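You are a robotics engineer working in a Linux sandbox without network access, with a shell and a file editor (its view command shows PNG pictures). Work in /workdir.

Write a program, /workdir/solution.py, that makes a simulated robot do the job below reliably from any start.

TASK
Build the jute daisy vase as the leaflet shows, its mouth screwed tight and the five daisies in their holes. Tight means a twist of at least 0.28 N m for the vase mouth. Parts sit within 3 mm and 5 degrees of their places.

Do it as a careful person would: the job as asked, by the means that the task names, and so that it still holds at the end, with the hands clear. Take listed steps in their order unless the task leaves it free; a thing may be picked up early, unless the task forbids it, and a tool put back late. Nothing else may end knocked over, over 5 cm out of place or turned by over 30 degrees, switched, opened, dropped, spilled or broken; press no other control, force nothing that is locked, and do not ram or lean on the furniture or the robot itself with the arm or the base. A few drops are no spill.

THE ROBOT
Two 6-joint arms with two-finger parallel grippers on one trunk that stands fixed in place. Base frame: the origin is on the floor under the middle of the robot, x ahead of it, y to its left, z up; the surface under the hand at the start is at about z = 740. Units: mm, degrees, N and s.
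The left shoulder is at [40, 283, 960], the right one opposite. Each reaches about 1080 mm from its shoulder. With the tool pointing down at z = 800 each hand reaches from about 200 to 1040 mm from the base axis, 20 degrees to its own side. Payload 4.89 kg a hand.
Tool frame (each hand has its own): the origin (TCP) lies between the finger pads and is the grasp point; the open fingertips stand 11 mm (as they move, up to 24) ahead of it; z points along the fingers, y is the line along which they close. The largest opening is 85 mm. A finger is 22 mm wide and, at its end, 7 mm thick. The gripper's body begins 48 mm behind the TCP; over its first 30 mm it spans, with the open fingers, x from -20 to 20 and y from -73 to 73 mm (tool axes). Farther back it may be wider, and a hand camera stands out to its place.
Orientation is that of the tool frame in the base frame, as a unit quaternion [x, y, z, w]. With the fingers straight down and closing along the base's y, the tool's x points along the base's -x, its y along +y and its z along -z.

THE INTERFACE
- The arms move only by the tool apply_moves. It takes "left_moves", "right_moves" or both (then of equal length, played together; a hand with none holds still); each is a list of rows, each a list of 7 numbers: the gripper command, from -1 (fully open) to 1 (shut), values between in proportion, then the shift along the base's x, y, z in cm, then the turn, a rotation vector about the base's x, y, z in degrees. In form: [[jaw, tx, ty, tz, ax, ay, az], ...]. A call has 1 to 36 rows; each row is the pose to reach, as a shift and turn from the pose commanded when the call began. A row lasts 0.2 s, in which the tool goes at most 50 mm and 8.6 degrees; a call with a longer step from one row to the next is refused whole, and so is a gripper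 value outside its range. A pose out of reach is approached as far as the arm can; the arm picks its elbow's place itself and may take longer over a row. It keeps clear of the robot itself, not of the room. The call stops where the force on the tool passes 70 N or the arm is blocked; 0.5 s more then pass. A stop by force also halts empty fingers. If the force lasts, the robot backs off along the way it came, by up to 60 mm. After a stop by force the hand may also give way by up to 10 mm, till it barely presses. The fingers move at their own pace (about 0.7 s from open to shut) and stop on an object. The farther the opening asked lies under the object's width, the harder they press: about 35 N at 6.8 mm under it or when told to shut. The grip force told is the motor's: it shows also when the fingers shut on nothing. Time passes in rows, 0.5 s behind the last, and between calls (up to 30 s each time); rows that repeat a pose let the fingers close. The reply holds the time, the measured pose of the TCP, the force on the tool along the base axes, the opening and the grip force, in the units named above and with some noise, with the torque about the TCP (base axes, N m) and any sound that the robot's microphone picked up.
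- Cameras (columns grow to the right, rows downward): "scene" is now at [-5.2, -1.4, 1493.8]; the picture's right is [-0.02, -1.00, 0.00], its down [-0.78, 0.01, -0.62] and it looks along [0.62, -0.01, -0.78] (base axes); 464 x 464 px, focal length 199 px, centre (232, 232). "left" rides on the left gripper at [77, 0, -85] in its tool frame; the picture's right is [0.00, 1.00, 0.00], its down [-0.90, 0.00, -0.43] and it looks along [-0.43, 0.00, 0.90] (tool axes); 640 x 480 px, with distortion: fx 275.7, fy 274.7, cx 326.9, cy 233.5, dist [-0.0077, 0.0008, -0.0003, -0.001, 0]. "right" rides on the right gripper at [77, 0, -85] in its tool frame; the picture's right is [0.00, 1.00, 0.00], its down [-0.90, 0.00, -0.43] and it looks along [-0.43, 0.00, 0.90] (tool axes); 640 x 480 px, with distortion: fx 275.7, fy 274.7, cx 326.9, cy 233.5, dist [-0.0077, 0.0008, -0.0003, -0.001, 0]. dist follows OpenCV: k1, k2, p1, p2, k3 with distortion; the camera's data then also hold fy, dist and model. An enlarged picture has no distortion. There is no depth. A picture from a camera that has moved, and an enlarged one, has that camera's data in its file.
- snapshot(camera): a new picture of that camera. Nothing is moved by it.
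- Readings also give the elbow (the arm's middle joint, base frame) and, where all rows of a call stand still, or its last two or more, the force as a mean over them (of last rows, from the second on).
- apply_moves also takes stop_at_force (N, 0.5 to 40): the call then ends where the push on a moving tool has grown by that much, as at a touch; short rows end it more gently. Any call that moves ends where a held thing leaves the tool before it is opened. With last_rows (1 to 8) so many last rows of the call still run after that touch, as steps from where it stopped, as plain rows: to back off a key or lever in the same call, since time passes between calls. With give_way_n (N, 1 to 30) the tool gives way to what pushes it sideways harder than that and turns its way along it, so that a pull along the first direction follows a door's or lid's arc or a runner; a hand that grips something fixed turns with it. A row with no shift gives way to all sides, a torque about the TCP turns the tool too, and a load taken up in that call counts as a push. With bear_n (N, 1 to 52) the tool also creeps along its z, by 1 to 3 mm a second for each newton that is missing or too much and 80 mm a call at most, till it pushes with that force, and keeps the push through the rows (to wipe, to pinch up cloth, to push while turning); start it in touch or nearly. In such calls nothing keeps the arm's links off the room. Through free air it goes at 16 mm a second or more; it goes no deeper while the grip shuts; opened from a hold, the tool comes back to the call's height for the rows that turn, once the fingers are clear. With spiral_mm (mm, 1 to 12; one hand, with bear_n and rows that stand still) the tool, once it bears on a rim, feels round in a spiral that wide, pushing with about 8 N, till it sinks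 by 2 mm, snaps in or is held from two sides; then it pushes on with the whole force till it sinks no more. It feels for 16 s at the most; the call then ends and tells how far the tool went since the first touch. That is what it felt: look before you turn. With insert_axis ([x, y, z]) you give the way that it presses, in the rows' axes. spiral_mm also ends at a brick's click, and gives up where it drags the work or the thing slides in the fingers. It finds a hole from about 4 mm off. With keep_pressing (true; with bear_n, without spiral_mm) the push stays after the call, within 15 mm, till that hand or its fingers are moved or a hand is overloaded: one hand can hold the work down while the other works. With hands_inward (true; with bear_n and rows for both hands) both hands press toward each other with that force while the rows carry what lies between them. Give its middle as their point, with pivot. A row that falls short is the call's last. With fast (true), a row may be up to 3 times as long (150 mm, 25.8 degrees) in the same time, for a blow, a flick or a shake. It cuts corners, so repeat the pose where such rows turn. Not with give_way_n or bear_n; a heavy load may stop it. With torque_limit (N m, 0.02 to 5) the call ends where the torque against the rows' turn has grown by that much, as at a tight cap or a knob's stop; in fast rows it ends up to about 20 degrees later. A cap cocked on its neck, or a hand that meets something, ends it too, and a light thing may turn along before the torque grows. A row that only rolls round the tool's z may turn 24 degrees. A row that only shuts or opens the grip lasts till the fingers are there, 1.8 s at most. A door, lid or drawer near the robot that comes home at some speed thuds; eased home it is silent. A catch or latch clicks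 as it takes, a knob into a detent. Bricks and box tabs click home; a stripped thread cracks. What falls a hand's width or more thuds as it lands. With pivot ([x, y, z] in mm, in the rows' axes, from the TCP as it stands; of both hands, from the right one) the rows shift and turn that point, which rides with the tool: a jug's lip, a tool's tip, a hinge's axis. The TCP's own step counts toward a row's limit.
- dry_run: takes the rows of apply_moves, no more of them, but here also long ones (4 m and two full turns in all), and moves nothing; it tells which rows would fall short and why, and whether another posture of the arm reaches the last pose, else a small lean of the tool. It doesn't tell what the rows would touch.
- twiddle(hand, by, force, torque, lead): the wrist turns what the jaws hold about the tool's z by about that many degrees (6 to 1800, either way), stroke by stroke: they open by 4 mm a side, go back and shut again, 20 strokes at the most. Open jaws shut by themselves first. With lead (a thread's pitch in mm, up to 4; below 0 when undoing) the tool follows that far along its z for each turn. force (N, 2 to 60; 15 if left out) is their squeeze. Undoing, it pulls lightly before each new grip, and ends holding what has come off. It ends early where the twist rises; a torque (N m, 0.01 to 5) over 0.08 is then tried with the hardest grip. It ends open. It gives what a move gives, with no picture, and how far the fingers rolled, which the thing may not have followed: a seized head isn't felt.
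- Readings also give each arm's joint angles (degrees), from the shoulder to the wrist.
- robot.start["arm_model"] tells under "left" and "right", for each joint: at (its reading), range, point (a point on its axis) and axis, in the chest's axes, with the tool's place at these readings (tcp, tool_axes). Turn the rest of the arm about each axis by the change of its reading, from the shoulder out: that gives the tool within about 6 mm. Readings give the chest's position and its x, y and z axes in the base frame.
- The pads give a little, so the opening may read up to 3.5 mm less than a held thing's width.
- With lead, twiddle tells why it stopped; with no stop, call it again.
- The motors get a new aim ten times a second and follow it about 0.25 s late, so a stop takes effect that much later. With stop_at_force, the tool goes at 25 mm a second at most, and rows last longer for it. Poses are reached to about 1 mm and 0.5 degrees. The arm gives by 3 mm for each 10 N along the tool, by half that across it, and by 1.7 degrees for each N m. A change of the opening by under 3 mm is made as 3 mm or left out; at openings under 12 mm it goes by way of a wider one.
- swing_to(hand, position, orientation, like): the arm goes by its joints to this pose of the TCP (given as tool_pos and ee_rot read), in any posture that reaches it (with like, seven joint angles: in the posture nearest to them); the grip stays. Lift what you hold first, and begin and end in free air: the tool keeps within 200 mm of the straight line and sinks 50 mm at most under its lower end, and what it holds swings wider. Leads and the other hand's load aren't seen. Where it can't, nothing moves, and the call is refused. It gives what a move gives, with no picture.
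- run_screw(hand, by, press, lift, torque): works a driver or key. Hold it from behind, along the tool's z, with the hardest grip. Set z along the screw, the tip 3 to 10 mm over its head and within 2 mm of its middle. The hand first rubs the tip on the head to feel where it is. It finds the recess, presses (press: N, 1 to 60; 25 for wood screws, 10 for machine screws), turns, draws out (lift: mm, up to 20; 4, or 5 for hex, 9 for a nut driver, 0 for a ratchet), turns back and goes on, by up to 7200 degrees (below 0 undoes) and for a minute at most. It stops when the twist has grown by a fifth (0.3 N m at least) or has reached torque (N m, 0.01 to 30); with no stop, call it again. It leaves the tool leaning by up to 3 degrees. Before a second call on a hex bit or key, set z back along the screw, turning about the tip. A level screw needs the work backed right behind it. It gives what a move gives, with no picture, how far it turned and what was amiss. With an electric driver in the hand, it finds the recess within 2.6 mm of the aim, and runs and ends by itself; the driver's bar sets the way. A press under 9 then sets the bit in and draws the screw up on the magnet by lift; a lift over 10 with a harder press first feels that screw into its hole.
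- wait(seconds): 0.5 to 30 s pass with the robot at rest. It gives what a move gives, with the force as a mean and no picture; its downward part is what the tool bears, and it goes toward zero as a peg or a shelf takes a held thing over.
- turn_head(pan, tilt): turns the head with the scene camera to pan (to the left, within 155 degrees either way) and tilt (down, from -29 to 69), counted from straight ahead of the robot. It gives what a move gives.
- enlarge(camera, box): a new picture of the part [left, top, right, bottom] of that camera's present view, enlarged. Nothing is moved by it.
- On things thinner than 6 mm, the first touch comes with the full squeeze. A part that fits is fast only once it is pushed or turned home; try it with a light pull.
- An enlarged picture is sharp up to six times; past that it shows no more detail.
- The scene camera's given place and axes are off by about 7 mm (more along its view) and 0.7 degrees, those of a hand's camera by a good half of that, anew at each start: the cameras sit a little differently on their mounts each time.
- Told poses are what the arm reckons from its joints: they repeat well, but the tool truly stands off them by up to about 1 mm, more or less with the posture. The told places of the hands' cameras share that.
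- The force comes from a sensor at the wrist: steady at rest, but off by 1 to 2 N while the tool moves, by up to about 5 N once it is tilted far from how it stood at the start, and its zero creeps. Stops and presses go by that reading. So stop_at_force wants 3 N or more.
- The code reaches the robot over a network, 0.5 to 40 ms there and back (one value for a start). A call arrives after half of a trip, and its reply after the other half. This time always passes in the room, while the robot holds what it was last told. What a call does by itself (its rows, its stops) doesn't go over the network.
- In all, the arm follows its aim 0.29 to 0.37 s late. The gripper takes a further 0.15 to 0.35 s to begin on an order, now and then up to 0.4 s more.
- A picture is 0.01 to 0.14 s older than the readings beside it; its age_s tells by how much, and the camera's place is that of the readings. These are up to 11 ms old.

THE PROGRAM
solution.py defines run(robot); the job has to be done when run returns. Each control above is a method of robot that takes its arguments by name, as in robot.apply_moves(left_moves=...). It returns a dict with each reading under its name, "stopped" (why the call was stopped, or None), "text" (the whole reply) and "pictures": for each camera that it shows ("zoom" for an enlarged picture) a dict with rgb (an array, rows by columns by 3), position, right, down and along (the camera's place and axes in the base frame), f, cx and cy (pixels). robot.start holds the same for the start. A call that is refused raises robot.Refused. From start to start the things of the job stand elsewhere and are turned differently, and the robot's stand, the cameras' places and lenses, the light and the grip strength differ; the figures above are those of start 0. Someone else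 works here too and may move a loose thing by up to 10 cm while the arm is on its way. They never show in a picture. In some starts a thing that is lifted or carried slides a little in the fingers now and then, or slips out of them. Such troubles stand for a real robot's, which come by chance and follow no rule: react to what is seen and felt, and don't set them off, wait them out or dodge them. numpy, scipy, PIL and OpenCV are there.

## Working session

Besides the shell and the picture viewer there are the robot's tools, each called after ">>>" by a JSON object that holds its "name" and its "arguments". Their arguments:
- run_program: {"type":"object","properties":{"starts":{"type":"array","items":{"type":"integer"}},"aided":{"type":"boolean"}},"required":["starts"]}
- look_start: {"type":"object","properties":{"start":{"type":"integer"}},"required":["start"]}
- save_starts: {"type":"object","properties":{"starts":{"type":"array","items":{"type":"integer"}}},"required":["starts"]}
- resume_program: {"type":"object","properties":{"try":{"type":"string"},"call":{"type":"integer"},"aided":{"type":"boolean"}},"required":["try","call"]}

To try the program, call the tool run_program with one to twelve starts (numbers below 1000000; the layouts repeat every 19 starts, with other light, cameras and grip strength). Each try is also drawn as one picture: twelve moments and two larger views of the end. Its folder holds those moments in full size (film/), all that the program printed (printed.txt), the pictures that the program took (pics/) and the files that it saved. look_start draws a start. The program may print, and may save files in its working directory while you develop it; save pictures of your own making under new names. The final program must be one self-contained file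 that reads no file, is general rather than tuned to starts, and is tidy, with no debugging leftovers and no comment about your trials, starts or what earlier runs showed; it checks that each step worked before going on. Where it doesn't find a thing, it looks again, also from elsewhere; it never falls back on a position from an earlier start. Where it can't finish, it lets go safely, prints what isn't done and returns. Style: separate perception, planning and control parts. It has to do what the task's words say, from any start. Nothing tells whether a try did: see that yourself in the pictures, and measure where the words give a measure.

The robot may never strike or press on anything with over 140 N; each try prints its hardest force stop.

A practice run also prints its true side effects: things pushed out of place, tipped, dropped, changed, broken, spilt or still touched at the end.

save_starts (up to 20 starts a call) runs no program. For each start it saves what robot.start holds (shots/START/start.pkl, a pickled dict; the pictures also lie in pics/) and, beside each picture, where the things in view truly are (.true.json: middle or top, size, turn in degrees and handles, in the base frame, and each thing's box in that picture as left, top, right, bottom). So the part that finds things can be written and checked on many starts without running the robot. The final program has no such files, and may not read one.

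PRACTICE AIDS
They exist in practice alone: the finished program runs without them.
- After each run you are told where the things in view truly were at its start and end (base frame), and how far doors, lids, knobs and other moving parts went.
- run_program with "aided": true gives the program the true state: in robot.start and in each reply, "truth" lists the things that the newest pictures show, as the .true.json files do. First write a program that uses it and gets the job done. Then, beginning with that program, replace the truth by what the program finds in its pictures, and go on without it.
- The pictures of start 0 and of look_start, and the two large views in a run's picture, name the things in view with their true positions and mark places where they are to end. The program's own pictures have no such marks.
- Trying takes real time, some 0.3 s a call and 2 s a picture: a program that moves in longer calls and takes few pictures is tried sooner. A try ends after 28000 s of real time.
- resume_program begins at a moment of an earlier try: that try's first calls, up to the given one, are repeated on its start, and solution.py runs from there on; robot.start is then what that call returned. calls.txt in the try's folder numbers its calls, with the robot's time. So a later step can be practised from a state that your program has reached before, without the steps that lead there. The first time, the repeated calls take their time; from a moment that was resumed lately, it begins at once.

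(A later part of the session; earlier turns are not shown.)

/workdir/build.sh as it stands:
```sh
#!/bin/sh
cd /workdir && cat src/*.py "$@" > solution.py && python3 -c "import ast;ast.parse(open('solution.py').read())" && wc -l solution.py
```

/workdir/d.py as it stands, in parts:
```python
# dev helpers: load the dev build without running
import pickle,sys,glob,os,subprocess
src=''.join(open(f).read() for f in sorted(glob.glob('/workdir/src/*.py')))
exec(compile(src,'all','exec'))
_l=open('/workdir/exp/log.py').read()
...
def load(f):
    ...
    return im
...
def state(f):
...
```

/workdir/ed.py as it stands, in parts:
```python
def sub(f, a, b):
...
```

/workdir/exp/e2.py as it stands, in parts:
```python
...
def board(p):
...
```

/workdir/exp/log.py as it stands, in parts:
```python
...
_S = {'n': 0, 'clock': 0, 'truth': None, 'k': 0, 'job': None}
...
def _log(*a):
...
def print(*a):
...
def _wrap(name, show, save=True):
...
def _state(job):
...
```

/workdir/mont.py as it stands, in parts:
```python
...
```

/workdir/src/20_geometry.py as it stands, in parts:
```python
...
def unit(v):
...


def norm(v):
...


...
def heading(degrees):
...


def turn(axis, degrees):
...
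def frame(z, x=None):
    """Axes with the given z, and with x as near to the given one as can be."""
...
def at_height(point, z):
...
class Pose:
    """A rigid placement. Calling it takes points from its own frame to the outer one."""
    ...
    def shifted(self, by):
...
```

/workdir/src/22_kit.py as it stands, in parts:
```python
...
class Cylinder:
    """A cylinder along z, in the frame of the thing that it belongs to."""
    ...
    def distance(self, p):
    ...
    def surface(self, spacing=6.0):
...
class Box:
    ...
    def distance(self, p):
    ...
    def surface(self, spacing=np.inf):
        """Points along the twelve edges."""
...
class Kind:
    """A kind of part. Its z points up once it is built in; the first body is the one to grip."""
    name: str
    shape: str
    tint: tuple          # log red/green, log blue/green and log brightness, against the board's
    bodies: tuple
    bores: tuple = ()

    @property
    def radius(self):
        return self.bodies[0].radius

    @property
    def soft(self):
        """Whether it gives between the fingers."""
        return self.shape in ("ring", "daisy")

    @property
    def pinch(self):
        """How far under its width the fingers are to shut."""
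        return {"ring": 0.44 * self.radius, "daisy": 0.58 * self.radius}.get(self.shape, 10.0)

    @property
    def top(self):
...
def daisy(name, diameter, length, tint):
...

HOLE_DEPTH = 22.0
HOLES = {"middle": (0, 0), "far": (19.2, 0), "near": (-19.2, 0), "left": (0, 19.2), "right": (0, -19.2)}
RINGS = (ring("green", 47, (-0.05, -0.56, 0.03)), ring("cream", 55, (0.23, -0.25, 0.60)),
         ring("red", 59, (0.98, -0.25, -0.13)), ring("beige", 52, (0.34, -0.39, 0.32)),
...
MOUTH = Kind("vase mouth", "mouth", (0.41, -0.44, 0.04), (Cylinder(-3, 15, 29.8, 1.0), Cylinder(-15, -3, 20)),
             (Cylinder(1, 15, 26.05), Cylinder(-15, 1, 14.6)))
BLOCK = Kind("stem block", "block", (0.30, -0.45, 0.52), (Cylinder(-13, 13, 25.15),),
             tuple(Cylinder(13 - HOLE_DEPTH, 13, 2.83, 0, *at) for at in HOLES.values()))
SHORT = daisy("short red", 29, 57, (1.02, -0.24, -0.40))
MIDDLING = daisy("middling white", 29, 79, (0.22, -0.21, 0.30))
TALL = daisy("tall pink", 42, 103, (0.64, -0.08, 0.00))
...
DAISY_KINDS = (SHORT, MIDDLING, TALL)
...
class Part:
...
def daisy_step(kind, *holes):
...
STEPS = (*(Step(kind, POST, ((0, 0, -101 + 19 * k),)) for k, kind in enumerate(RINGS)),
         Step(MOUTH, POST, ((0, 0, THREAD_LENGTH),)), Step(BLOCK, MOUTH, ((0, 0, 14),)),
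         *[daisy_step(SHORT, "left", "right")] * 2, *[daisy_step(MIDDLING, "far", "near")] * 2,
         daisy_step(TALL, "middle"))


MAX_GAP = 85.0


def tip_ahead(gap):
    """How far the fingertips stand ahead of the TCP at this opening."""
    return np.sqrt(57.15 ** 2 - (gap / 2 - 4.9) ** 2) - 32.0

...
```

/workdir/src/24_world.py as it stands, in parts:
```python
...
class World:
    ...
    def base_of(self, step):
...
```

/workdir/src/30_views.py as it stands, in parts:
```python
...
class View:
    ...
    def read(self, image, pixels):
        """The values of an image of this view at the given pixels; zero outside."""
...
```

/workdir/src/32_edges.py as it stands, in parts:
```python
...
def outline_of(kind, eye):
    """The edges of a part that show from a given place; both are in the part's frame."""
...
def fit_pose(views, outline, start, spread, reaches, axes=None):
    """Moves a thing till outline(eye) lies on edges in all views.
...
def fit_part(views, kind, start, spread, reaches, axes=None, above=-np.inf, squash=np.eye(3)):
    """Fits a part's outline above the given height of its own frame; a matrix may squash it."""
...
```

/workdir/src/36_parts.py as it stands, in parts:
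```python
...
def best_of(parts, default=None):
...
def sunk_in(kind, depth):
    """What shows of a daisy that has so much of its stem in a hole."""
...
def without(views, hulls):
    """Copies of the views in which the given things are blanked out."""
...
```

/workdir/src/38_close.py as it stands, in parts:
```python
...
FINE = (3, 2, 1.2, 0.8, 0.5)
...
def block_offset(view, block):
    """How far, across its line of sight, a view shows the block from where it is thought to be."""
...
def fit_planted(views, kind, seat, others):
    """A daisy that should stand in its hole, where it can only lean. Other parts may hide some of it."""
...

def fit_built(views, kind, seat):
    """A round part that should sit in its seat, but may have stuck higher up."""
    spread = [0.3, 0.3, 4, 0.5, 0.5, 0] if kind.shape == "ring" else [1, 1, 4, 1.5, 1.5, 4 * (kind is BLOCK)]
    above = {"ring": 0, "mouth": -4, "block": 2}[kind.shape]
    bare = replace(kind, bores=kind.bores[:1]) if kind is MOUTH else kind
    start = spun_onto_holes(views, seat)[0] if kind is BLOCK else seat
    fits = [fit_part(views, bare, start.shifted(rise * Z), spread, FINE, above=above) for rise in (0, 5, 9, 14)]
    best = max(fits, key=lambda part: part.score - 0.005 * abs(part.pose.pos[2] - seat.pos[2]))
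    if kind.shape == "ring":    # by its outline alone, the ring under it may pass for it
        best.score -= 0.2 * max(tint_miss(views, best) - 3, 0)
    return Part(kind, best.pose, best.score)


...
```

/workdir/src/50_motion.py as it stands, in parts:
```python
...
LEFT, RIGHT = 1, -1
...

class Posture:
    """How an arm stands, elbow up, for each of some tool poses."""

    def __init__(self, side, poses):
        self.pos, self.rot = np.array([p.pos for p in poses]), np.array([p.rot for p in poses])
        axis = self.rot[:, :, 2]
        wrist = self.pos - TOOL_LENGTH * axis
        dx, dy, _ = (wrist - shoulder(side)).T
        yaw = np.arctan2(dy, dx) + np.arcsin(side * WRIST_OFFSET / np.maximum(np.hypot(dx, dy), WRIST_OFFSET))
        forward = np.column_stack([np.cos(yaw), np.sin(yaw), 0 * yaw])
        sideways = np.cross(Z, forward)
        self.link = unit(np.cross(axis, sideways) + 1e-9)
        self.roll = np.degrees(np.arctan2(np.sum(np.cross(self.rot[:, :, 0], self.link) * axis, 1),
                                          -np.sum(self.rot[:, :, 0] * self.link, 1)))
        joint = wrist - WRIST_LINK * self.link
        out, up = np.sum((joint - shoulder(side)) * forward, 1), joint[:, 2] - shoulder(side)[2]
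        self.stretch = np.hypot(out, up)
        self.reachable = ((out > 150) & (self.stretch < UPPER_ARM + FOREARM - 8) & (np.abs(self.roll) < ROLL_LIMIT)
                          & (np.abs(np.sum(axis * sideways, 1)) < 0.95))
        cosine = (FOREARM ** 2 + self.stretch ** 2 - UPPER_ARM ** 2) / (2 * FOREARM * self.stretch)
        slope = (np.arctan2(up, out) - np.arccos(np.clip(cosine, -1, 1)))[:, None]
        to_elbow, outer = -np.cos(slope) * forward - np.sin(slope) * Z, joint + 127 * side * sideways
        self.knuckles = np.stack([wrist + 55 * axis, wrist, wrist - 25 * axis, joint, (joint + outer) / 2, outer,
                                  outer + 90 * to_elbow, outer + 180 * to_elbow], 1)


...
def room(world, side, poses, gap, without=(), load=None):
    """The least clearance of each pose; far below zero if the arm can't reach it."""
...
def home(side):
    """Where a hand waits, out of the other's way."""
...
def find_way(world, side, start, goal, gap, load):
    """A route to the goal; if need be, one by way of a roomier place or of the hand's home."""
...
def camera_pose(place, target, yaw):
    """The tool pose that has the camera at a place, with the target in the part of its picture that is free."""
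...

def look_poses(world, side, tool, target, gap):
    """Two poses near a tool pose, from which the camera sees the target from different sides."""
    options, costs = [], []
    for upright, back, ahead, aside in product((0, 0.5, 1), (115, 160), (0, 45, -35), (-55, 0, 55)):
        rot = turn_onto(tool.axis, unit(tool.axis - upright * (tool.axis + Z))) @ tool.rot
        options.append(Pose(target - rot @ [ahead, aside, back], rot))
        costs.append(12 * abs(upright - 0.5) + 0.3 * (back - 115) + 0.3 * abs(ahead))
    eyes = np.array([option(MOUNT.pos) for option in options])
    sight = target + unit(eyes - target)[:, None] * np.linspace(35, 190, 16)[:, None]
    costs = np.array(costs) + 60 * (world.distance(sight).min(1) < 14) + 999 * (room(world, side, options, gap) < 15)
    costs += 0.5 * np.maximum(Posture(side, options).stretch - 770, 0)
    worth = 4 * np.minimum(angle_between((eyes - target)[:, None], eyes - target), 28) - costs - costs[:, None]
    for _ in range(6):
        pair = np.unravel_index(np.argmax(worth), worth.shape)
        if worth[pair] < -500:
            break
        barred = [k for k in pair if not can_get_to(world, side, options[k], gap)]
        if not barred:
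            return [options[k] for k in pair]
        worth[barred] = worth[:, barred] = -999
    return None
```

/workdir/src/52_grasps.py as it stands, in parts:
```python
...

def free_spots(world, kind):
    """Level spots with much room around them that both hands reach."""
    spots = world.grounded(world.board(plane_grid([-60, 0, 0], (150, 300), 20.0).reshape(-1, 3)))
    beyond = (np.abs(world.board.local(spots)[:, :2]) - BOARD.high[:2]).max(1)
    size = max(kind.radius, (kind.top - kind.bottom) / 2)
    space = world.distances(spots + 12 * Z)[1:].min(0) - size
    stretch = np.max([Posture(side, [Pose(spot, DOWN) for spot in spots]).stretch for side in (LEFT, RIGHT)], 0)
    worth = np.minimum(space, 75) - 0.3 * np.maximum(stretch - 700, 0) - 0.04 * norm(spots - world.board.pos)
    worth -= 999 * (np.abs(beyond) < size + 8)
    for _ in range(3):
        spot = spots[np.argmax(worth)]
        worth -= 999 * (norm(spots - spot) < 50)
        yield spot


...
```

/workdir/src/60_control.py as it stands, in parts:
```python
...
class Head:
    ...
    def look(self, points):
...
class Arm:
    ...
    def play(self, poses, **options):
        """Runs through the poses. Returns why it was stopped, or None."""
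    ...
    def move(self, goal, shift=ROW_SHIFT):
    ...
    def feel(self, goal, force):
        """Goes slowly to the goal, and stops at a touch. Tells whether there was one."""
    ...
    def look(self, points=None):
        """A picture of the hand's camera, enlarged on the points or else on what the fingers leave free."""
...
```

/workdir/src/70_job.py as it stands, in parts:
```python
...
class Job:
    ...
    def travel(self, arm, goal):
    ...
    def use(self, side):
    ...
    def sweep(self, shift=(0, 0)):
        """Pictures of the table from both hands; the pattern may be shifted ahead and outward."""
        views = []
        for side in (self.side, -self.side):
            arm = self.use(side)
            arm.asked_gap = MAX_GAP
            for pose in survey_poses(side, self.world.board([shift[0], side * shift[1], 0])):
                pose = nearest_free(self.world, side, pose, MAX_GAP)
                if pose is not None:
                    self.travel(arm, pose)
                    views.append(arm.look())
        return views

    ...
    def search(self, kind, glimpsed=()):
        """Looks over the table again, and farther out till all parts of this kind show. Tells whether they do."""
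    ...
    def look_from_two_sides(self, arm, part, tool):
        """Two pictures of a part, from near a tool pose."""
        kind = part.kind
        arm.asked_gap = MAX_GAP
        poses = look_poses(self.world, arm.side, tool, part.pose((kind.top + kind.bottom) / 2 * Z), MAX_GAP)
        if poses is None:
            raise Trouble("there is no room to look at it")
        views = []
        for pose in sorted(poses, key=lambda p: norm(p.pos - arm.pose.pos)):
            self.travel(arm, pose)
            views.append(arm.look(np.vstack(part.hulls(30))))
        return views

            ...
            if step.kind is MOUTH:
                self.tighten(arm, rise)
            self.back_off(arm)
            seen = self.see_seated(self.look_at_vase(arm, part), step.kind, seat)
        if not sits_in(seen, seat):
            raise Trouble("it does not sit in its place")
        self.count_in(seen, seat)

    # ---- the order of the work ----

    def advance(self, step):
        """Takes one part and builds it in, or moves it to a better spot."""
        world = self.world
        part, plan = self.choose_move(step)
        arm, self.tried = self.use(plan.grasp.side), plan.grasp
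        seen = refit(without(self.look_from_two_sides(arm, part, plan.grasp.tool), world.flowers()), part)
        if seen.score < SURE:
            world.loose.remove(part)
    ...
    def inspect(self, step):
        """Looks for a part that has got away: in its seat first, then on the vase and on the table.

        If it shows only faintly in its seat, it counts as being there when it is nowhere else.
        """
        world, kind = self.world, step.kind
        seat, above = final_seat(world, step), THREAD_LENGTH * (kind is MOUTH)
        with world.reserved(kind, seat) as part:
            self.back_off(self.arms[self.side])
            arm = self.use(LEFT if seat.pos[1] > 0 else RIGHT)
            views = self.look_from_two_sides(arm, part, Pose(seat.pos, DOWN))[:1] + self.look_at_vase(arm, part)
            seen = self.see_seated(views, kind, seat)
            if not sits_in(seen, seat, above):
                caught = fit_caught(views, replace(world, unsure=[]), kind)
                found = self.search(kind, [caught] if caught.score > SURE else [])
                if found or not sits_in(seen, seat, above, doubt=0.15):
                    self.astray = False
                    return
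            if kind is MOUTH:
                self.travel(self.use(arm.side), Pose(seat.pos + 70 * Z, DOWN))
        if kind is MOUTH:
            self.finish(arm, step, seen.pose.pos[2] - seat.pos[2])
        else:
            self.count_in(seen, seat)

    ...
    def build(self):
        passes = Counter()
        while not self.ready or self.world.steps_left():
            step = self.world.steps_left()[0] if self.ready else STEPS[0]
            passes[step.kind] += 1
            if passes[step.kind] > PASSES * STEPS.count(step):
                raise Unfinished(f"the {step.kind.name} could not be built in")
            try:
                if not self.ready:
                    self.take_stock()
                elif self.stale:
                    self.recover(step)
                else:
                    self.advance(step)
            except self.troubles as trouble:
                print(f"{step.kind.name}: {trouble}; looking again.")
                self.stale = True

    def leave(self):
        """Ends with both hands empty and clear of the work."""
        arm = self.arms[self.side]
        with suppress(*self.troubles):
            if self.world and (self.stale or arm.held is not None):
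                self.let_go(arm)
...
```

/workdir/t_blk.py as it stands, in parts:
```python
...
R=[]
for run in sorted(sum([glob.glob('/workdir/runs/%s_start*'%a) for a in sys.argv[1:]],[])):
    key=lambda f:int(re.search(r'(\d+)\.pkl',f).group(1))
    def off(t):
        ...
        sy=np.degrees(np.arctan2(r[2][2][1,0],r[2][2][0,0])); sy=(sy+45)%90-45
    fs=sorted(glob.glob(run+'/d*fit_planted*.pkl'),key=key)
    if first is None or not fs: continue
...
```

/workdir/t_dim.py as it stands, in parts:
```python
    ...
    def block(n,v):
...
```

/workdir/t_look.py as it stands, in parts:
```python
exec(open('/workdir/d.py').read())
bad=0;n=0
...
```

```bash
cd /workdir; cp -r src src_049; diff src_045/70_job.py src_046_straighten/70_job.py; diff src_045/52_grasps.py src_046_straighten/52_grasps.py; cat src/32_edges.py | sed -n 1,135p
```

```text
298,300d297
<         if kind is TALL:    # it leans too far if it settles in a corner of its hole, so the pads centre it once more
<             for spare in (1, 12):
<                 arm.set_gap(2 * kind.radius + spare)
359a357,369
>     def straighten(self, step):
>         """The daisies have play in their holes: the fingers close round the heads till they just don't press."""
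>         world, arm = self.world, self.arms[self.side]
>         block = world.base_of(step)
>         for tool, width in nudges(world, arm.side, step):
>             arm.set_gap(width + 15)
>             self.travel(arm, tool.shifted(25 * Z))
>             view, across = without([arm.look(block.hulls(10)[0])], world.flowers())[0], tool.rot[:, 1]
>             if not arm.feel(tool.shifted(across * (across @ block_offset(view, block))), 4.0):
>                 arm.set_gap(width)
>                 arm.set_gap(width + 15)
>             arm.move(tool.shifted(25 * Z), 15.0)
> 
445a456,457
>                 if step.kind in DAISY_KINDS and step not in self.world.steps_left():
>                     self.straighten(step)
155a156,172
> def nudges(world, side, step):
>     """Tool poses and openings at which the fingers stand the daisies upright, once those of a step are in.
> 
>     Each head is centred across its row. After the last step, the pairs are also pushed together along their rows.
>     """
>     block = world.base_of(step).pose
>     spans = [(place, across, 2 * step.kind.radius + 0.6) for place in step.places for across in (X, Y)
>              if across @ place == 0]
>     for pair in dict.fromkeys(other for other in STEPS[::-1] if step is STEPS[-1] and len(other.places) == 2):
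>         a, b = np.array(pair.places)
>         spans.append(((a + b) / 2, unit(a - b), norm(a - b) + 2 * pair.kind.radius - 1))
>     for middle, across, width in spans:
>         pos = block(middle) + (tip_ahead(width) - 4) * Z
>         tools = [Pose(pos, frame(-Z, np.cross(Z, block.rot @ way))) for way in (across, -across)]
>         yield tools[np.argmin(np.abs(Posture(side, tools).roll))], width
> 
> 
# ======================================================================================
# Perception: fitting outlines to the edges in pictures
# ======================================================================================

# How the colour changes outward across an edge.
EITHER = np.zeros(3)
BRIGHTER = np.ones(3) / 3
LESS_GREEN = np.array([0.5, -1, 0.5])


def edge(points, along, outward, change):
    """Rows of a point, the edge's direction there, the direction across it, and its change of colour."""
    points = np.asarray(points, float)
    return np.hstack([points, *(np.broadcast_to(v, points.shape) for v in (along, outward, change))])


def placed_edges(pose, edges):
    return np.hstack([pose(edges[:, :3]), edges[:, 3:6] @ pose.rot.T, edges[:, 6:9] @ pose.rot.T, edges[:, 9:]])


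def line_edge(start, end, outward, change, count=10):
    return edge(np.linspace(start, end, count), unit(np.subtract(end, start)), outward, change)


def circle_edge(cylinder, z, change=EITHER):
    count = int(np.clip(2.4 * cylinder.radius, 12, 56))
    t = np.linspace(0, 2 * np.pi, count, endpoint=False)[:, None]
    outward = np.cos(t) * X + np.sin(t) * Y
    points = (cylinder.radius - cylinder.bevel) * outward + [cylinder.x, cylinder.y, z]
    return edge(points, np.cos(t) * Y - np.sin(t) * X, outward, change)


def side_edges(cylinder, eye, change):
    """The two straight lines of a cylinder's silhouette."""
    length, away = cylinder.high - cylinder.low, np.hypot(eye[0], eye[1])
    if away <= cylinder.radius or length < 4:
        return np.zeros((0, 12))
    facing, spread = np.degrees([np.arctan2(eye[1], eye[0]), np.arccos(cylinder.radius / away)])
    return np.vstack([line_edge(cylinder.radius * out + (cylinder.low + 3) * Z,
                                cylinder.radius * out + (cylinder.high - 3) * Z, out, change, int(length / 3))
                      for out in (heading(facing - spread), heading(facing + spread))])


def outline_of(kind, eye):
    """The edges of a part that show from a given place; both are in the part's frame."""
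    rows = []
    for body in kind.bodies:
        if kind.shape == "daisy" and body is not kind.bodies[0]:
            across = unit(np.cross(Z, eye) + 1e-9)
            rows += [side_edges(body, eye, LESS_GREEN), edge([body.low * Z] * 4, across, -Z, LESS_GREEN)]
        else:
            rows += [circle_edge(body, body.low), circle_edge(body, body.high), side_edges(body, eye, EITHER)]
    for bore in kind.bores:
        if kind.shape == "block":
            rows.append(circle_edge(bore, bore.high, BRIGHTER))
        else:
            rows += [circle_edge(bore, bore.high), circle_edge(bore, bore.low)][:1 + (kind.shape == "ring")]
    rows = np.vstack(rows)
    sight = rows[:, None, :3] + unit(eye - rows[:, :3])[:, None] * np.geomspace(1.5, 110, 22)[:, None]
    inside = np.any([replace(body, radius=body.radius - body.bevel).distance(sight) < -0.1 for body in kind.bodies], 0)
    for bore in kind.bores:
        inside &= bore.distance(sight) > 0.1
    return rows[~inside.any(1)]


def find_edges(view, edges, reach):
    """For each outline point: the pixel of the best edge within reach, the edge's direction and its strength."""
    points, change = edges[:, :3], edges[:, None, 9:]
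    pixels = view.project(points)
    tangents = unit(view.project(points + 0.1 * edges[:, 3:6]) - pixels + 1e-12)
    normals = tangents[:, ::-1] * [1, -1]
    normals *= np.where(np.sum(normals * (view.project(points + 0.1 * edges[:, 6:9]) - pixels), 1) < 0, -1, 1)[:, None]
    span = float(np.clip(reach / np.median(view.pixel_size(points)), 2, 60))
    steps = np.arange(-np.ceil(span) - 4, np.ceil(span) + 4.1, 0.5)
    lines = pixels[:, None] + normals[:, None] * steps[:, None]
    profile = view.read(view.rgb, lines + np.array([-1.3, 0, 1.3])[:, None, None, None] * tangents[:, None]).mean(0)
    slope = 2 * ndimage.gaussian_filter1d(profile, 2.2, axis=1, order=1)
    response = np.where(change.any(2), np.sum(slope * change, 2), np.sqrt(np.mean(slope ** 2, 2)))
    level = ndimage.uniform_filter1d(profile.mean(2), 13, axis=1) + 25
    peak = (response[:, 1:-1] >= response[:, :-2]) & (response[:, 1:-1] > response[:, 2:])
    merit = np.sqrt(np.maximum(response / level, 0))[:, 1:-1] * peak * np.exp(-(steps[1:-1] / span) ** 2)
    merit[:, np.abs(steps[1:-1]) > span] = 0
    rows, best = np.arange(len(points)), merit.argmax(1) + 1
    before, at, after = (response[rows, best + k] for k in (-1, 0, 1))
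    offset = steps[best] + np.clip(0.25 * (after - before) / np.maximum(2 * at - before - after, 1e-6), -0.5, 0.5)
    visible = np.min([view.read(view.valid, pixels + k * normals) for k in (-3, 3)], 0) > 0.99
    strength = np.where(merit.max(1) > 0, at / level[rows, best], 0)
    return pixels + normals * offset[:, None], tangents, np.where(visible, strength, np.nan)


def fit_pose(views, outline, start, spread, reaches, axes=None):
    """Moves a thing till outline(eye) lies on edges in all views.

    spread tells how far it may be off in three shifts and three turns about the given axes, else its own.
    Returns the pose and the share of the visible outline that has found an edge close by.
    """
    axes = start.rot if axes is None else axes
    pose, drift, support = start, np.zeros(6), 0.0
    scale_of = np.array(spread) * [1, 1, 1, *np.radians([1, 1, 1])]
    for reach in reaches:
        rows = [np.zeros((0, 9))]
        for view in views:
            edges = placed_edges(pose, outline(pose.local(view.pose.pos)))
            if len(edges) == 0:
                continue
            found, tangents, strength = find_edges(view, edges, reach)
            across, points = unit(np.cross(view.ray(found), view.ray(found + tangents))), edges[:, :3]
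            miss = np.sum(across * (points - view.pose.pos), 1)
            rows.append(np.column_stack([across @ axes, np.cross(points - pose.pos, across) @ axes,
                                         miss, view.pixel_size(points), strength]))
        rows = np.vstack(rows)
        total, rows = len(rows), rows[np.isfinite(rows[:, 8])]
        slopes, miss, size = rows[:, :6] * scale_of, rows[:, 6], rows[:, 7]
        trust, scale = np.clip(rows[:, 8] / 0.016 - 0.5, 0, 1), np.maximum(0.25 * reach, 0.7 * size)
        step = np.zeros(6)
        for _ in range(5):
            weight = trust / (1 + ((miss + slopes @ step) / scale) ** 2) ** 1.5 / scale ** 2
            stiffness = slopes.T @ (slopes * weight[:, None]) + np.eye(6)
            step = -np.linalg.solve(stiffness, slopes.T @ (miss * weight) + drift)
        drift, move = drift + step, step * scale_of
        pose = Pose(pose.pos + axes @ move[:3], cv2.Rodrigues(axes @ move[3:])[0] @ pose.rot)
        close = np.abs(miss + slopes @ step) < np.maximum(0.45, 0.9 * size)
        support = np.sum(trust * close) / max(len(rows), 0.3 * total, 1)
    return pose, support


def fit_part(views, kind, start, spread, reaches, axes=None, above=-np.inf, squash=np.eye(3)):
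    """Fits a part's outline above the given height of its own frame; a matrix may squash it."""
    def outline(eye):
        rows = outline_of(kind, np.linalg.solve(squash, eye))
        return np.hstack([rows[:, :3] @ squash, rows[:, 3:6] @ squash, rows[:, 6:]])[rows[:, 2] > above]

    return Part(kind, *fit_pose(views, outline, start, spread, reaches, axes))
```

```bash
cd /workdir && export OMP_NUM_THREADS=1 && cat > t_meas.py <<'E'
exec(open('/workdir/d.py').read())
import re
def planted(views, kind, seat, others, play):
    shown, pivot = sunk_in(kind, HOLE_DEPTH), (kind.bottom + HOLE_DEPTH / 2) * Z
    def fit_from(start):
        def outline(eye):
            rows = outline_of(shown, eye + pivot) - np.pad(pivot, (0, 9))
            sight = start(rows[:, None, :3] + unit(eye - rows[:, :3])[:, None] * np.linspace(2, 70, 35)[:, None])
            return rows[np.all([other.distance(sight).min(1) > 1.5 for other in others], 0)]
        pose, score = fit_pose(views, outline, start, [play, play, 0.7, 1.2, 1.2, 0], FINE[1:])
        return Part(kind, pose @ Pose(-pivot), score)
    leans = [turn(X, a) @ turn(Y, b) for a, b in product((-3, 0, 3), repeat=2)]
    return best_of(fit_from(Pose(seat(pivot), lean)) for lean in leans)
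R={'b':[],'m':[],'t':[],'mb':[],'tb':[]}
for run in sorted(sum([glob.glob('/workdir/runs/%s_start*'%a) for a in sys.argv[1:]],[])):
    fs=sorted(glob.glob(run+'/d*fit_planted*.pkl'),key=lambda f:int(re.search(r'(\d+)\.pkl',f).group(1)))
    if not fs: continue
    a,r,t=load(fs[-1]); views,kind,seat,built=a
    if kind is not TALL or not t: continue
    T=lambda n:[np.array(x['centre']) for x in t if x['name'].startswith(n)]
    if not T('five') or not T('vase m'): continue
    built=built+[r]; block=[p for p in built if p.kind is BLOCK][0]; mouth=[p for p in built if p.kind is MOUTH][0]
    hulls=[h for p in built if p.kind.shape=='daisy' for h in p.hulls(1.5)]
    bare=replace(MOUTH,bores=MOUTH.bores[:1])
    vs=without(views,hulls+[block.pose(Cylinder(2,14,26.2).surface())])
    m=fit_part(vs,bare,Pose(at_height(block.pose.pos,mouth.pose.pos[2])),[1,1,0.3,0,0,0],FINE,above=-4)
    b=(block.pose.pos-m.pose.pos)[:2]; tb=(T('five')[0]-T('vase m')[0])[:2]
    R['b'].append([*b,*tb]); out=f'{run[-11:]} b {b} {tb} sc {m.score:.2f}'
    for p in built:
        if p.kind not in (MIDDLING,TALL): continue
        st=[s for s in STEPS if s.kind is p.kind][0]
        s=min((block.pose@Pose(pl) for pl in st.places),key=lambda s:norm(s.pos-p.pose.pos))
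        d=planted(views,p.kind,s,[o for o in built if o is not p],0.2)
        mid=d.pose((p.kind.top+p.kind.bottom)/2*Z)
        c=[c for c in T(p.kind.name[:4]) if norm(c-mid)<8]
        if not c: continue
        nom=np.round((s.pos-block.pose.pos)[:2]/19.2)*19.2
        e=(mid-m.pose.pos)[:2]-nom; te=(c[0]-T('vase m')[0])[:2]-nom
        R[p.kind.name[0]].append([*e,*te]); R[p.kind.name[0]+'b'].append([*(e-b),*(te-tb)]); out+=f' | {p.kind.name[0]} {e} {te} {d.score:.2f}'
    print(out)
for k,v in R.items():
    v=np.array(v); d=v[:,:2]-v[:,2:]; print(k,len(v),'mean',d.mean(0),'sd',d.std(0),'true sd',v[:,2:].std(0))
E
timeout 560 python t_meas.py 047 048 049
```

```text
47_start321 b [-0.12 -0.48] [0. 0.] sc 0.81 | m [1.74 0.84] [1.8 2. ] 0.79 | m [ 1.24 -1.88] [ 1.2 -2. ] 0.64 | t [ 0.3  -0.12] [0. 0.] 0.59
47_start328 b [-0.39  0.6 ] [-1.  1.] sc 0.71 | m [-0.69  1.98] [-1.2  2. ] 0.73 | m [0.39 1.69] [0.2 2. ] 0.74 | t [-0.93  2.22] [-1.  3.] 0.52
47_start329 b [-0.21 -0.06] [ 0. -1.] sc 0.77 | m [ 1.59 -1.43] [1.8 0. ] 0.72 | m [ 0.35 -1.91] [ 0.2 -2. ] 0.77 | t [-0.74 -0.21] [-1.  1.] 0.58
47_start330 b [-0.39  0.93] [0. 1.] sc 0.81 | m [1.35 1.  ] [0.8 0. ] 0.78 | m [0.3  2.27] [0.2 3. ] 0.76 | t [-0.51  3.  ] [-1.  3.] 0.66
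47_start331 b [-1.09  0.78] [-1.  1.] sc 0.72 | m [0.16 2.79] [-0.2  2. ] 0.83 | m [-1.4   1.28] [-1.8  3. ] 0.67 | t [-1.85  1.87] [-2.  3.] 0.61
47_start332 b [-1.36 -0.33] [-1.  0.] sc 0.80 | m [0.32 1.24] [0.8 2. ] 0.64 | m [-0.16  1.09] [0.2 1. ] 0.71 | t [-1.15 -0.17] [-1.  0.] 0.48
47_start333 b [0.09 0.31] [0. 0.] sc 0.58 | m [2.17 1.33] [1.8 1. ] 0.64 | m [1.25 1.1 ] [1.2 2. ] 0.61 | t [0.45 0.4 ] [1. 1.] 0.49
47_start334 b [-0.94 -0.6 ] [-1.  0.] sc 0.70 | m [-1.73  1.  ] [-2.2  1. ] 0.71 | m [-0.14  1.2 ] [0.2 1. ] 0.65 | t [-0.57  1.52] [-1. -1.] 0.58
47_start335 b [-0.13  1.17] [0. 1.] sc 0.60 | m [0.37 0.27] [-0.2  3. ] 0.78 | m [-1.17 -1.06] [-0.8  0. ] 0.67 | t [-2.47 -1.1 ] [-2.  0.] 0.78
47_start337 b [-0.64  1.  ] [ 0. -1.] sc 0.72 | m [1.03 2.68] [1.8 1. ] 0.72 | m [-0.26  1.44] [0.2 1. ] 0.59 | t [-1.19  1.14] [-1.  1.] 0.48
47_start338 b [ 0.42 -0.54] [1. 0.] sc 0.76 | m [2.08 1.81] [1.8 3. ] 0.84 | m [-0.38  0.7 ] [0.2 1. ] 0.64 | t [-0.28  0.99] [0. 1.] 0.60
48_start336 b [-0.37  0.05] [0. 0.] sc 0.59 | m [-0.86 -0.04] [-0.2  0. ] 0.66 | m [0.95 1.58] [1.2 1. ] 0.70 | t [0.03 0.15] [0. 1.] 0.55
48_start339 b [-0.15 -0.11] [ 0. -1.] sc 0.57 | m [2.18 0.95] [ 1.8 -1. ] 0.59 | m [-0.65 -1.78] [ 0.2 -3. ] 0.51 | t [1.5  2.27] [2. 1.] 0.46
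48_start340 b [-1.27  0.6 ] [-1.  1.] sc 0.80 | m [-2.49 -1.1 ] [-2.2 -1. ] 0.72 | m [-0.1  -1.13] [ 0.2 -1. ] 0.70 | t [-1.31  0.39] [-1.  1.] 0.57
48_start341 b [-0.53  0.03] [0. 0.] sc 0.59 | m [1.1  0.87] [0.8 2. ] 0.72 | m [-0.82 -0.03] [-0.8  1. ] 0.55 | t [-0.17  0.86] [0. 2.] 0.54
48_start342 b [-0.31 -0.02] [0. 1.] sc 0.91 | m [-1.05  2.2 ] [-1.2  2. ] 0.73 | m [-1.62  1.24] [-1.8  2. ] 0.78 | t [-1.94  0.52] [-2.  1.] 0.58
48_start343 b [ 0.19 -0.56] [1. 0.] sc 0.71 | m [-0.3   1.04] [-0.2  1. ] 0.67 | m [ 1.09 -2.14] [ 1.2 -2. ] 0.65 | t [-0.16 -0.05] [0. 1.] 0.54
48_start344 b [0.2  0.48] [0. 1.] sc 0.64 | m [2.01 2.02] [1.8 2. ] 0.63 | m [0.28 1.87] [1.2 3. ] 0.70 | t [1.11 2.22] [1. 3.] 0.53
48_start345 b [-0.78 -0.95] [-1. -1.] sc 0.83 | m [ 1.07 -1.33] [0.8 1. ] 0.82 | m [-0.33  0.67] [0.2 1. ] 0.71 | t [-1.62  0.71] [-1.  1.] 0.55
48_start346 b [ 0.29 -0.15] [0. 0.] sc 0.74 | m [2.   2.05] [1.8 1. ] 0.80 | m [-0.29  1.18] [-0.8  1. ] 0.67 | t [-0.53  0.37] [-1.  0.] 0.62
48_start347 b [-0.1   0.05] [1. 1.] sc 0.74 | m [-0.67  1.4 ] [-0.2  3. ] 0.64 | m [0.59 1.07] [1.2 2. ] 0.69 | t [-0.75  0.28] [0. 2.] 0.57
48_start348 b [-0.25  0.25] [0. 0.] sc 0.68 | m [-0.13 -0.99] [-1.2  2. ] 0.82 | m [ 0.52 -1.17] [ 0.2 -1. ] 0.67 | t [-0.44 -1.59] [-1.  0.] 0.62
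48_start349 b [-0.9 -0.6] [-1.  0.] sc 0.86 | m [0.94 1.59] [0.8 2. ] 0.78 | m [0.09 0.13] [0.2 1. ] 0.71 | t [-0.67  1.45] [0. 2.] 0.64
49_start350 b [-1.05 -0.47] [-1.  1.] sc 0.87 | m [0.69 2.36] [0.8 3. ] 0.78 | m [-1.33  0.63] [-1.8  2. ] 0.67 | t [-1.19 -0.23] [-1.  1.] 0.60
49_start351 b [-1.23  0.08] [-1.  0.] sc 0.65 | m [0.53 1.62] [0.8 1. ] 0.69 | m [-1.25  1.59] [-0.8  2. ] 0.64 | t [-1.75  2.25] [-2.  2.] 0.51
49_start352 b [-0.29  0.95] [0. 1.] sc 0.72 | m [-1.32  0.02] [-1.2  0. ] 0.68 | m [-1.01 -0.51] [-1.8 -1. ] 0.67 | t [-0.09  1.77] [-1.  2.] 0.63
49_start353 b [-0.59  0.17] [-1.  0.] sc 0.83 | m [0.34 2.3 ] [-0.2  2. ] 0.72 | m [-0.44  1.69] [-0.8  2. ] 0.67 | t [-1.11  0.04] [-1.  0.] 0.60
49_start354 b [0.07 0.85] [0. 1.] sc 0.81 | m [2.   1.17] [1.8 2. ] 0.78 | m [0.89 2.62] [1.2 3. ] 0.69 | t [-0.59 -1.24] [-1. -1.] 0.70
49_start355 b [-0.65  1.27] [0. 1.] sc 0.70 | m [-0.82  2.41] [-0.2  2. ] 0.79 | m [-2.14  2.12] [-1.8  2. ] 0.74 | t [-0.69  0.83] [0. 1.] 0.55
49_start356 b [-0.18 -1.19] [ 0. -1.] sc 0.80 | m [ 1.51 -2.57] [ 1.8 -3. ] 0.67 | m [1.17 0.67] [1.2 1. ] 0.73 | t [-0.04 -1.29] [ 0. -2.] 0.57
49_start357 b [-0.89 -0.89] [-1.  0.] sc 0.82 | m [-2.05  1.15] [-2.2  2. ] 0.82 | m [0.01 0.42] [0.2 1. ] 0.64 | t [-1.02 -0.86] [-1.  0.] 0.62
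49_start358 b [-0.64 -0.03] [-1.  0.] sc 0.58 | m [-2.28  1.62] [-0.2  1. ] 0.89 | m [0.8  1.43] [-0.8  1. ] 0.62 | t [-0.39  2.22] [-2.  2.] 0.57
49_start359 b [-0.96  1.23] [-1.  1.] sc 0.59 | m [0.57 2.41] [0.8 2. ] 0.76 | m [ 0.21 -0.68] [ 0.2 -1. ] 0.64 | t [-1.7  3.6] [-2.  3.] 0.61
49_start360 b [-0.25 -0.48] [0. 0.] sc 0.70 | m [ 1.33 -0.83] [1.8 2. ] 0.68 | m [-0.03  0.79] [0.2 1. ] 0.68 | t [-0.22  0.4 ] [0. 1.] 0.63
49_start361 b [-0.9  -0.05] [-1.  0.] sc 0.75 | m [0.58 1.47] [0.8 1. ] 0.63 | m [ 0.26 -1.73] [ 0.2 -2. ] 0.78 | t [-0.94  0.3 ] [-1.  1.] 0.62
b 35 mean [-0.15 -0.13] sd [0.35 0.61] true sd [0.62 0.68]
m 70 mean [-0.04 -0.29] sd [0.51 0.94] true sd [1.15 1.47]
t 35 mean [ 0.01 -0.35] sd [0.48 0.82] true sd [0.92 1.19]
mb 70 mean [ 0.11 -0.15] sd [0.54 0.93] true sd [1.13 1.35]
tb 35 mean [ 0.16 -0.21] sd [0.49 0.91] true sd [0.83 1.11]
```

```bash
cd /workdir && export OMP_NUM_THREADS=1 && python - <<'E'
from ed import *
sub('22_kit.py','''    @property
    def bottom(self):
        return min(body.low for body in self.bodies)
''','''    @property
    def bottom(self):
        return min(body.low for body in self.bodies)

    @property
    def middle(self):
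        return (self.top + self.bottom) / 2
''')
sub('22_kit.py','''HOLE_DEPTH = 22.0
HOLES =''','''HOLE_DEPTH = 22.0
HOLE_SLOPE = 0.058      # of a stem that leans on a wall of its hole
HOLES =''')
sub('38_close.py','''def fit_built(views, kind, seat):''','''def fit_bouquet(views, mouth, block, daisies):
    """Fits the block and its daisies anew, with the views set right by the block. Returns the mouth's pose."""
    hulls = [hull for part in daisies for hull in part.hulls(1.5)]
    seen = fit_part(without(views, hulls), BLOCK, block.pose, [2, 2, 0, 0, 0, 0], (6, 4, *FINE), above=2)
    block.pose = seen.pose if seen.score > 0.3 else block.pose
    for view, bare in zip(views, without(views, hulls)):
        view.pose = view.pose.shifted(-block_offset(bare, block))
    for part in daisies:
        seat = nearest_place(block.pose, part)
        seen = fit_planted(views, part.kind, seat, [other for other in (block, *daisies) if other is not part])
        part.pose, part.score = seen.pose, seen.score
    bare = without(views, [*hulls, block.pose(Cylinder(2, BLOCK.top + 1, BLOCK.radius + 1).surface())])
    start = Pose(at_height(block.pose.pos, mouth.pose.pos[2]))
    return fit_part(bare, replace(MOUTH, bores=MOUTH.bores[:1]), start, [1, 1, 0.3, 0, 0, 0], FINE, above=-4).pose


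def fit_built(views, kind, seat):''')
sub('22_kit.py','''         daisy_step(TALL, "middle"))

''','''         daisy_step(TALL, "middle"))


def nearest_place(block, daisy):
    """Of the places that a daisy has in a block with this pose, the one that it is nearest to."""
    seats = [block @ Pose(place) for step in STEPS if step.kind is daisy.kind for place in step.places]
    return min(seats, key=lambda seat: norm(seat.pos - daisy.pose.pos))

''')
sub('50_motion.py','''class Posture:''','''def nearer_side(point):
    return LEFT if point[1] > 0 else RIGHT


class Posture:''')
sub('50_motion.py','''def look_poses(''','''def side_poses(side, target):
    """Two views of the bouquet at right angles, in which no stem hides another."""
    return [camera_pose(target - 135 * heading(yaw) + 100 * Z, target, yaw) for yaw in (-68 * side, 22 * side)]


def look_poses(''')
sub('52_grasps.py','''def free_spots(''','''def stray(daisy, centred, height):
    """How far sideways a daisy is, at a height of its own, from its place in a block that sits dead centre."""
    return at_height(daisy.pose(height * Z) - nearest_place(centred, daisy).pos, 0)


def tipping(side, daisy, centred):
    """Two tool poses between which one open finger tips a daisy toward its place; None if that is of no use."""
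    kind, pivot = daisy.kind, daisy.kind.bottom + HOLE_DEPTH / 2
    off, hole = stray(daisy, centred, kind.middle), stray(daisy, centred, pivot)

    def miss(way):
        return norm(off + way * (way @ (hole - off) + HOLE_SLOPE * (kind.middle - pivot)))

    way = min((centred.rot @ way for way in (Y, -Y, X, -X)[:4 if kind is TALL else 2]), key=miss)
    if norm(off) < 2.3 or miss(way) > norm(off) - 0.4:
        return None
    outward = 0.4 * at_height(daisy.pose(pivot * Z) - centred.pos, 0)     # past the head of the tall one
    ahead = way @ (hole - stray(daisy, centred, 0)) - 0.75 * HOLE_SLOPE * pivot - kind.radius + MAX_GAP / 2
    pos = daisy.pose.pos + outward + ahead * way + (tip_ahead(MAX_GAP) - 3) * Z
    tools = [Pose(pos, frame(-Z, np.cross(Z, sign * way))) for sign in (1, -1)]
    end = tools[np.argmin(np.abs(Posture(side, tools).roll))]
    return end.shifted(-16 * way), end


def free_spots(''')
sub('70_job.py','self.use(LEFT if seat.pos[1] > 0 else RIGHT)','self.use(nearer_side(seat.pos))')
sub('70_job.py','part.pose((kind.top + kind.bottom) / 2 * Z), MAX_GAP)','part.pose(part.kind.middle * Z), MAX_GAP)')
sub('70_job.py','''        kind = part.kind
        arm.asked_gap = MAX_GAP
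        poses = look''','''        arm.asked_gap = MAX_GAP
        poses = look''')
sub('70_job.py','''    # ---- the order of the work ----
''','''    # ---- truing up ----

    def see_bouquet(self, arm, daisies):
        """Measures the daisies in their holes. Returns the pose of a block that would sit dead centre."""
        mouth, block = (next(part for part in self.world.built if part.kind is kind) for kind in (MOUTH, BLOCK))
        points, views = np.vstack([hull for part in (mouth, *daisies) for hull in part.hulls(4)]), []
        arm.asked_gap = MAX_GAP
        for pose in side_poses(arm.side, block.pose(35 * Z)):
            self.travel(arm, pose)
            views.append(arm.look(points))
        axis = fit_bouquet(views, mouth, block, daisies)
        return Pose(at_height(axis.pos, block.pose.pos[2]), self.world.post.pose.rot)

    def tip(self, arm, start, end):
        self.travel(arm, start.shifted(45 * Z))
        if not arm.feel(start, 4.0):
            arm.feel(end, 4.0)
            arm.move(start, 10.0)
        arm.move(start.shifted(45 * Z), 20.0)

    def true_up(self):
        """The stems and the block have play. A daisy that leans the way the block is off is tipped the other way."""
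        arm = self.use(nearer_side(self.world.post.pose.pos))
        daisies = [part for part in self.world.built if part.kind in DAISY_KINDS]
        for rounds_left in range(3, -1, -1):
            centred = self.see_bouquet(arm, daisies)
            pushes = [tipping(arm.side, daisy, centred) for daisy in daisies if daisy.kind is not SHORT]
            if not rounds_left or not any(pushes):
                break
            for push in filter(None, pushes):
                self.tip(arm, *push)
        worst = max(norm(stray(daisy, centred, daisy.kind.middle)) for daisy in daisies)
        print(f"The daisies stand within {worst:.1f} mm of their places.")

    # ---- the order of the work ----
''')
sub('70_job.py','''                print(f"{step.kind.name}: {trouble}; looking again.")
                self.stale = True
''','''                print(f"{step.kind.name}: {trouble}; looking again.")
                self.stale = True
        try:
            self.true_up()
        except self.troubles as trouble:
            print(f"The daisies could not be trued up: {trouble}.")
            self.stale = True
''')
E
grep -n "top + .*bottom\|top - .*bottom" src/*.py; cat > exp/x_true.py <<'E'

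def _truth_offs():
    T = _S['truth'] or []
    m = [t for t in T if t['name'] == 'vase mouth']; b = [t for t in T if t['name'].startswith('five')]
    if not m: return ''
    c = np.array(m[0]['centre'][:2]); out = f"block {np.array(b[0]['centre'][:2]) - c} yaw {b[0]['yaw']}" if b else ''
    for t in T:
        if 'daisy' in t['name'] and t['name'][0] != 's':
            d = np.array(t['centre'][:2]) - c
            h = min(((0, 0), (19.2, 0), (-19.2, 0)), key=lambda h: norm(d - h)); out += f" | {t['name'][0]}{h[0]:+.0f} {d - h} {t['tilt']}"
    return out
_wrap('fit_bouquet', lambda r, v, m, b, ds: f'b {(b.pose.pos - r.pos)[:2]}' + ''.join(f" | {d.kind.name[0]} {stray(d, Pose(at_height(r.pos, b.pose.pos[2])), d.kind.middle)[:2]} {d.score:.2f}" for d in ds if d.kind is not SHORT) + '\n      TRUE ' + _truth_offs())
_wrap('tipping', lambda r, s, d, c: d.kind.name + (' -' if r is None else f' way {unit(r[1].pos - r[0].pos)}'), False)
_tu = Job.true_up
def _true_up(s):
    _log('TRUEUP'); _state(s); return _tu(s)
Job.true_up = _true_up
E
cat > t_side.py <<'E'
exec(open('/workdir/d.py').read())
import re
seen=set()
for run in sorted(glob.glob('/workdir/runs/04[89]_start*')):
    fs=sorted(glob.glob(run+'/d*fit_planted*.pkl'),key=lambda f:int(re.search(r'(\d+)\.pkl',f).group(1)))
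    a,r,t=load(fs[-1]); w=state(sorted(glob.glob(run+'/s*.pkl'))[-1]); w.built=a[3]+[r]; w.loose=[]
    side=nearer_side(w.post.pose.pos); block=w.base_of(STEPS[-1])
    ps=side_poses(side,block.pose(35*Z)); P=Posture(side,ps)
    out=f'{run[-8:]} {w.board.pos[:2].round()} {side} room {room(w,side,ps,85)} roll {P.roll} way {[find_way(w,side,a,b,85,None) is not None for a,b in zip([home(side),*ps],[*ps,home(side)])]}'
    rooms=[]
    for d in w.built[-3:]:
        for sh in (Y,-Y,X,-X):
            c=Pose(block.pose.pos-4*sh,w.post.pose.rot); p=tipping(side,d,c)
            if p: rooms.append((room(w,side,[p[0].shifted(45*Z),p[0],p[0].shifted(20*Z)],85).min(), find_way(w,side,ps[1],p[0].shifted(45*Z),85,None) is not None))
    print(out,'push room',round(min(r[0] for r in rooms),1),all(r[1] for r in rooms),len(rooms))
E
timeout 560 python t_side.py
```

```text
src/22_kit.py:82:        return (self.top + self.bottom) / 2
src/38_close.py:161:    starts = [Pose(top + (rise - kind.bottom) * Z, lean) for rise in (-12, -6, 0) for lean in leans]
src/52_grasps.py:184:    size = max(kind.radius, (kind.top - kind.bottom) / 2)
src/70_job.py:243:        entry = base.pose @ place.shifted((base.kind.top + 5 - place.pos[2] - held.kind.bottom) * Z)
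start336 [774. 154.] 1 room [34.52 34.92] roll [ 65.54 -31.99] way [True, True, True] push room 9.7 True 7
start339 [625.   5.] 1 room [30.9  34.12] roll [ 46.58 -51.69] way [True, True, True] push room 4.8 True 6
start340 [724. 156.] 1 room [35.11 34.97] roll [ 66.23 -33.49] way [True, True, True] push room 9.5 True 6
start341 [776.  55.] 1 room [34.12 34.92] roll [ 54.44 -39.56] way [True, True, True] push room 10.5 True 7
start342 [675.  56.] 1 room [32.96 33.09] roll [ 53.52 -44.29] way [True, True, True] push room 8.8 True 7
start343 [725.  56.] 1 room [34.4  34.07] roll [ 53.91 -41.89] way [True, True, True] push room 9.9 True 6
start344 [774.  54.] 1 room [32.27 34.33] roll [ 54.35 -39.62] way [True, True, True] push room 8.1 True 7
start345 [626. -45.] -1 room [34.29 32.96] roll [-51.55  48.24] way [True, True, True] push room 6.7 True 7
start346 [624. 106.] 1 room [33.72 33.58] roll [ 59.97 -42.56] way [True, True, True] push room 8.2 True 7
start347 [774. 105.] 1 room [34.39 34.39] roll [ 59.77 -35.89] way [True, True, True] push room 10.2 True 6
start348 [675. 155.] 1 room [35.52 33.12] roll [ 66.65 -35.48] way [True, True, True] push room 5.8 True 6
start349 [725.   5.] 1 room [32.69 33.17] roll [ 48.51 -45.75] way [True, True, True] push room 9.3 True 5
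start350 [774. 107.] 1 room [35.21 35.06] roll [ 59.77 -35.91] way [True, True, True] push room 9.3 True 7
start351 [675.  56.] 1 room [33.45 32.85] roll [ 53.48 -44.38] way [True, True, True] push room 5.0 True 5
start352 [725.  55.] 1 room [33.96 34.5 ] roll [ 53.82 -41.95] way [True, True, True] push room 7.9 True 7
start353 [624.  55.] 1 room [34.29 34.5 ] roll [ 52.81 -47.4 ] way [True, True, True] push room 10.3 True 7
start354 [725. 105.] 1 room [34.5  32.51] roll [ 59.77 -37.74] way [True, True, True] push room 9.7 True 6
start355 [774. 154.] 1 room [34.7  34.03] roll [ 65.5 -32. ] way [True, True, True] push room 9.8 True 8
start356 [724. -44.] -1 room [34.96 35.13] roll [-52.89  42.61] way [True, True, True] push room 10.4 True 6
start357 [725.  55.] 1 room [34.71 34.75] roll [ 53.9  -41.83] way [True, True, True] push room 9.8 True 6
start358 [624.   5.] 1 room [33.61 34.19] roll [ 46.55 -51.81] way [True, True, True] push room 5.0 True 7
start359 [723. 155.] 1 room [33.05 32.18] roll [ 66.06 -33.63] way [True, True, True] push room 7.1 True 6
start360 [775.  56.] 1 room [33.85 34.05] roll [ 54.45 -39.58] way [True, True, True] push room 9.4 True 7
start361 [675.  55.] 1 room [34.62 34.6 ] roll [ 53.39 -44.39] way [True, True, True] push room 10.2 True 6
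```

```bash
cd /workdir; ./build.sh && python t_lint.py && ./build.sh exp/log.py exp/x_true.py
```

```text
2412 solution.py
once: ['__call__', '__matmul__']
long: []
2530 solution.py
```

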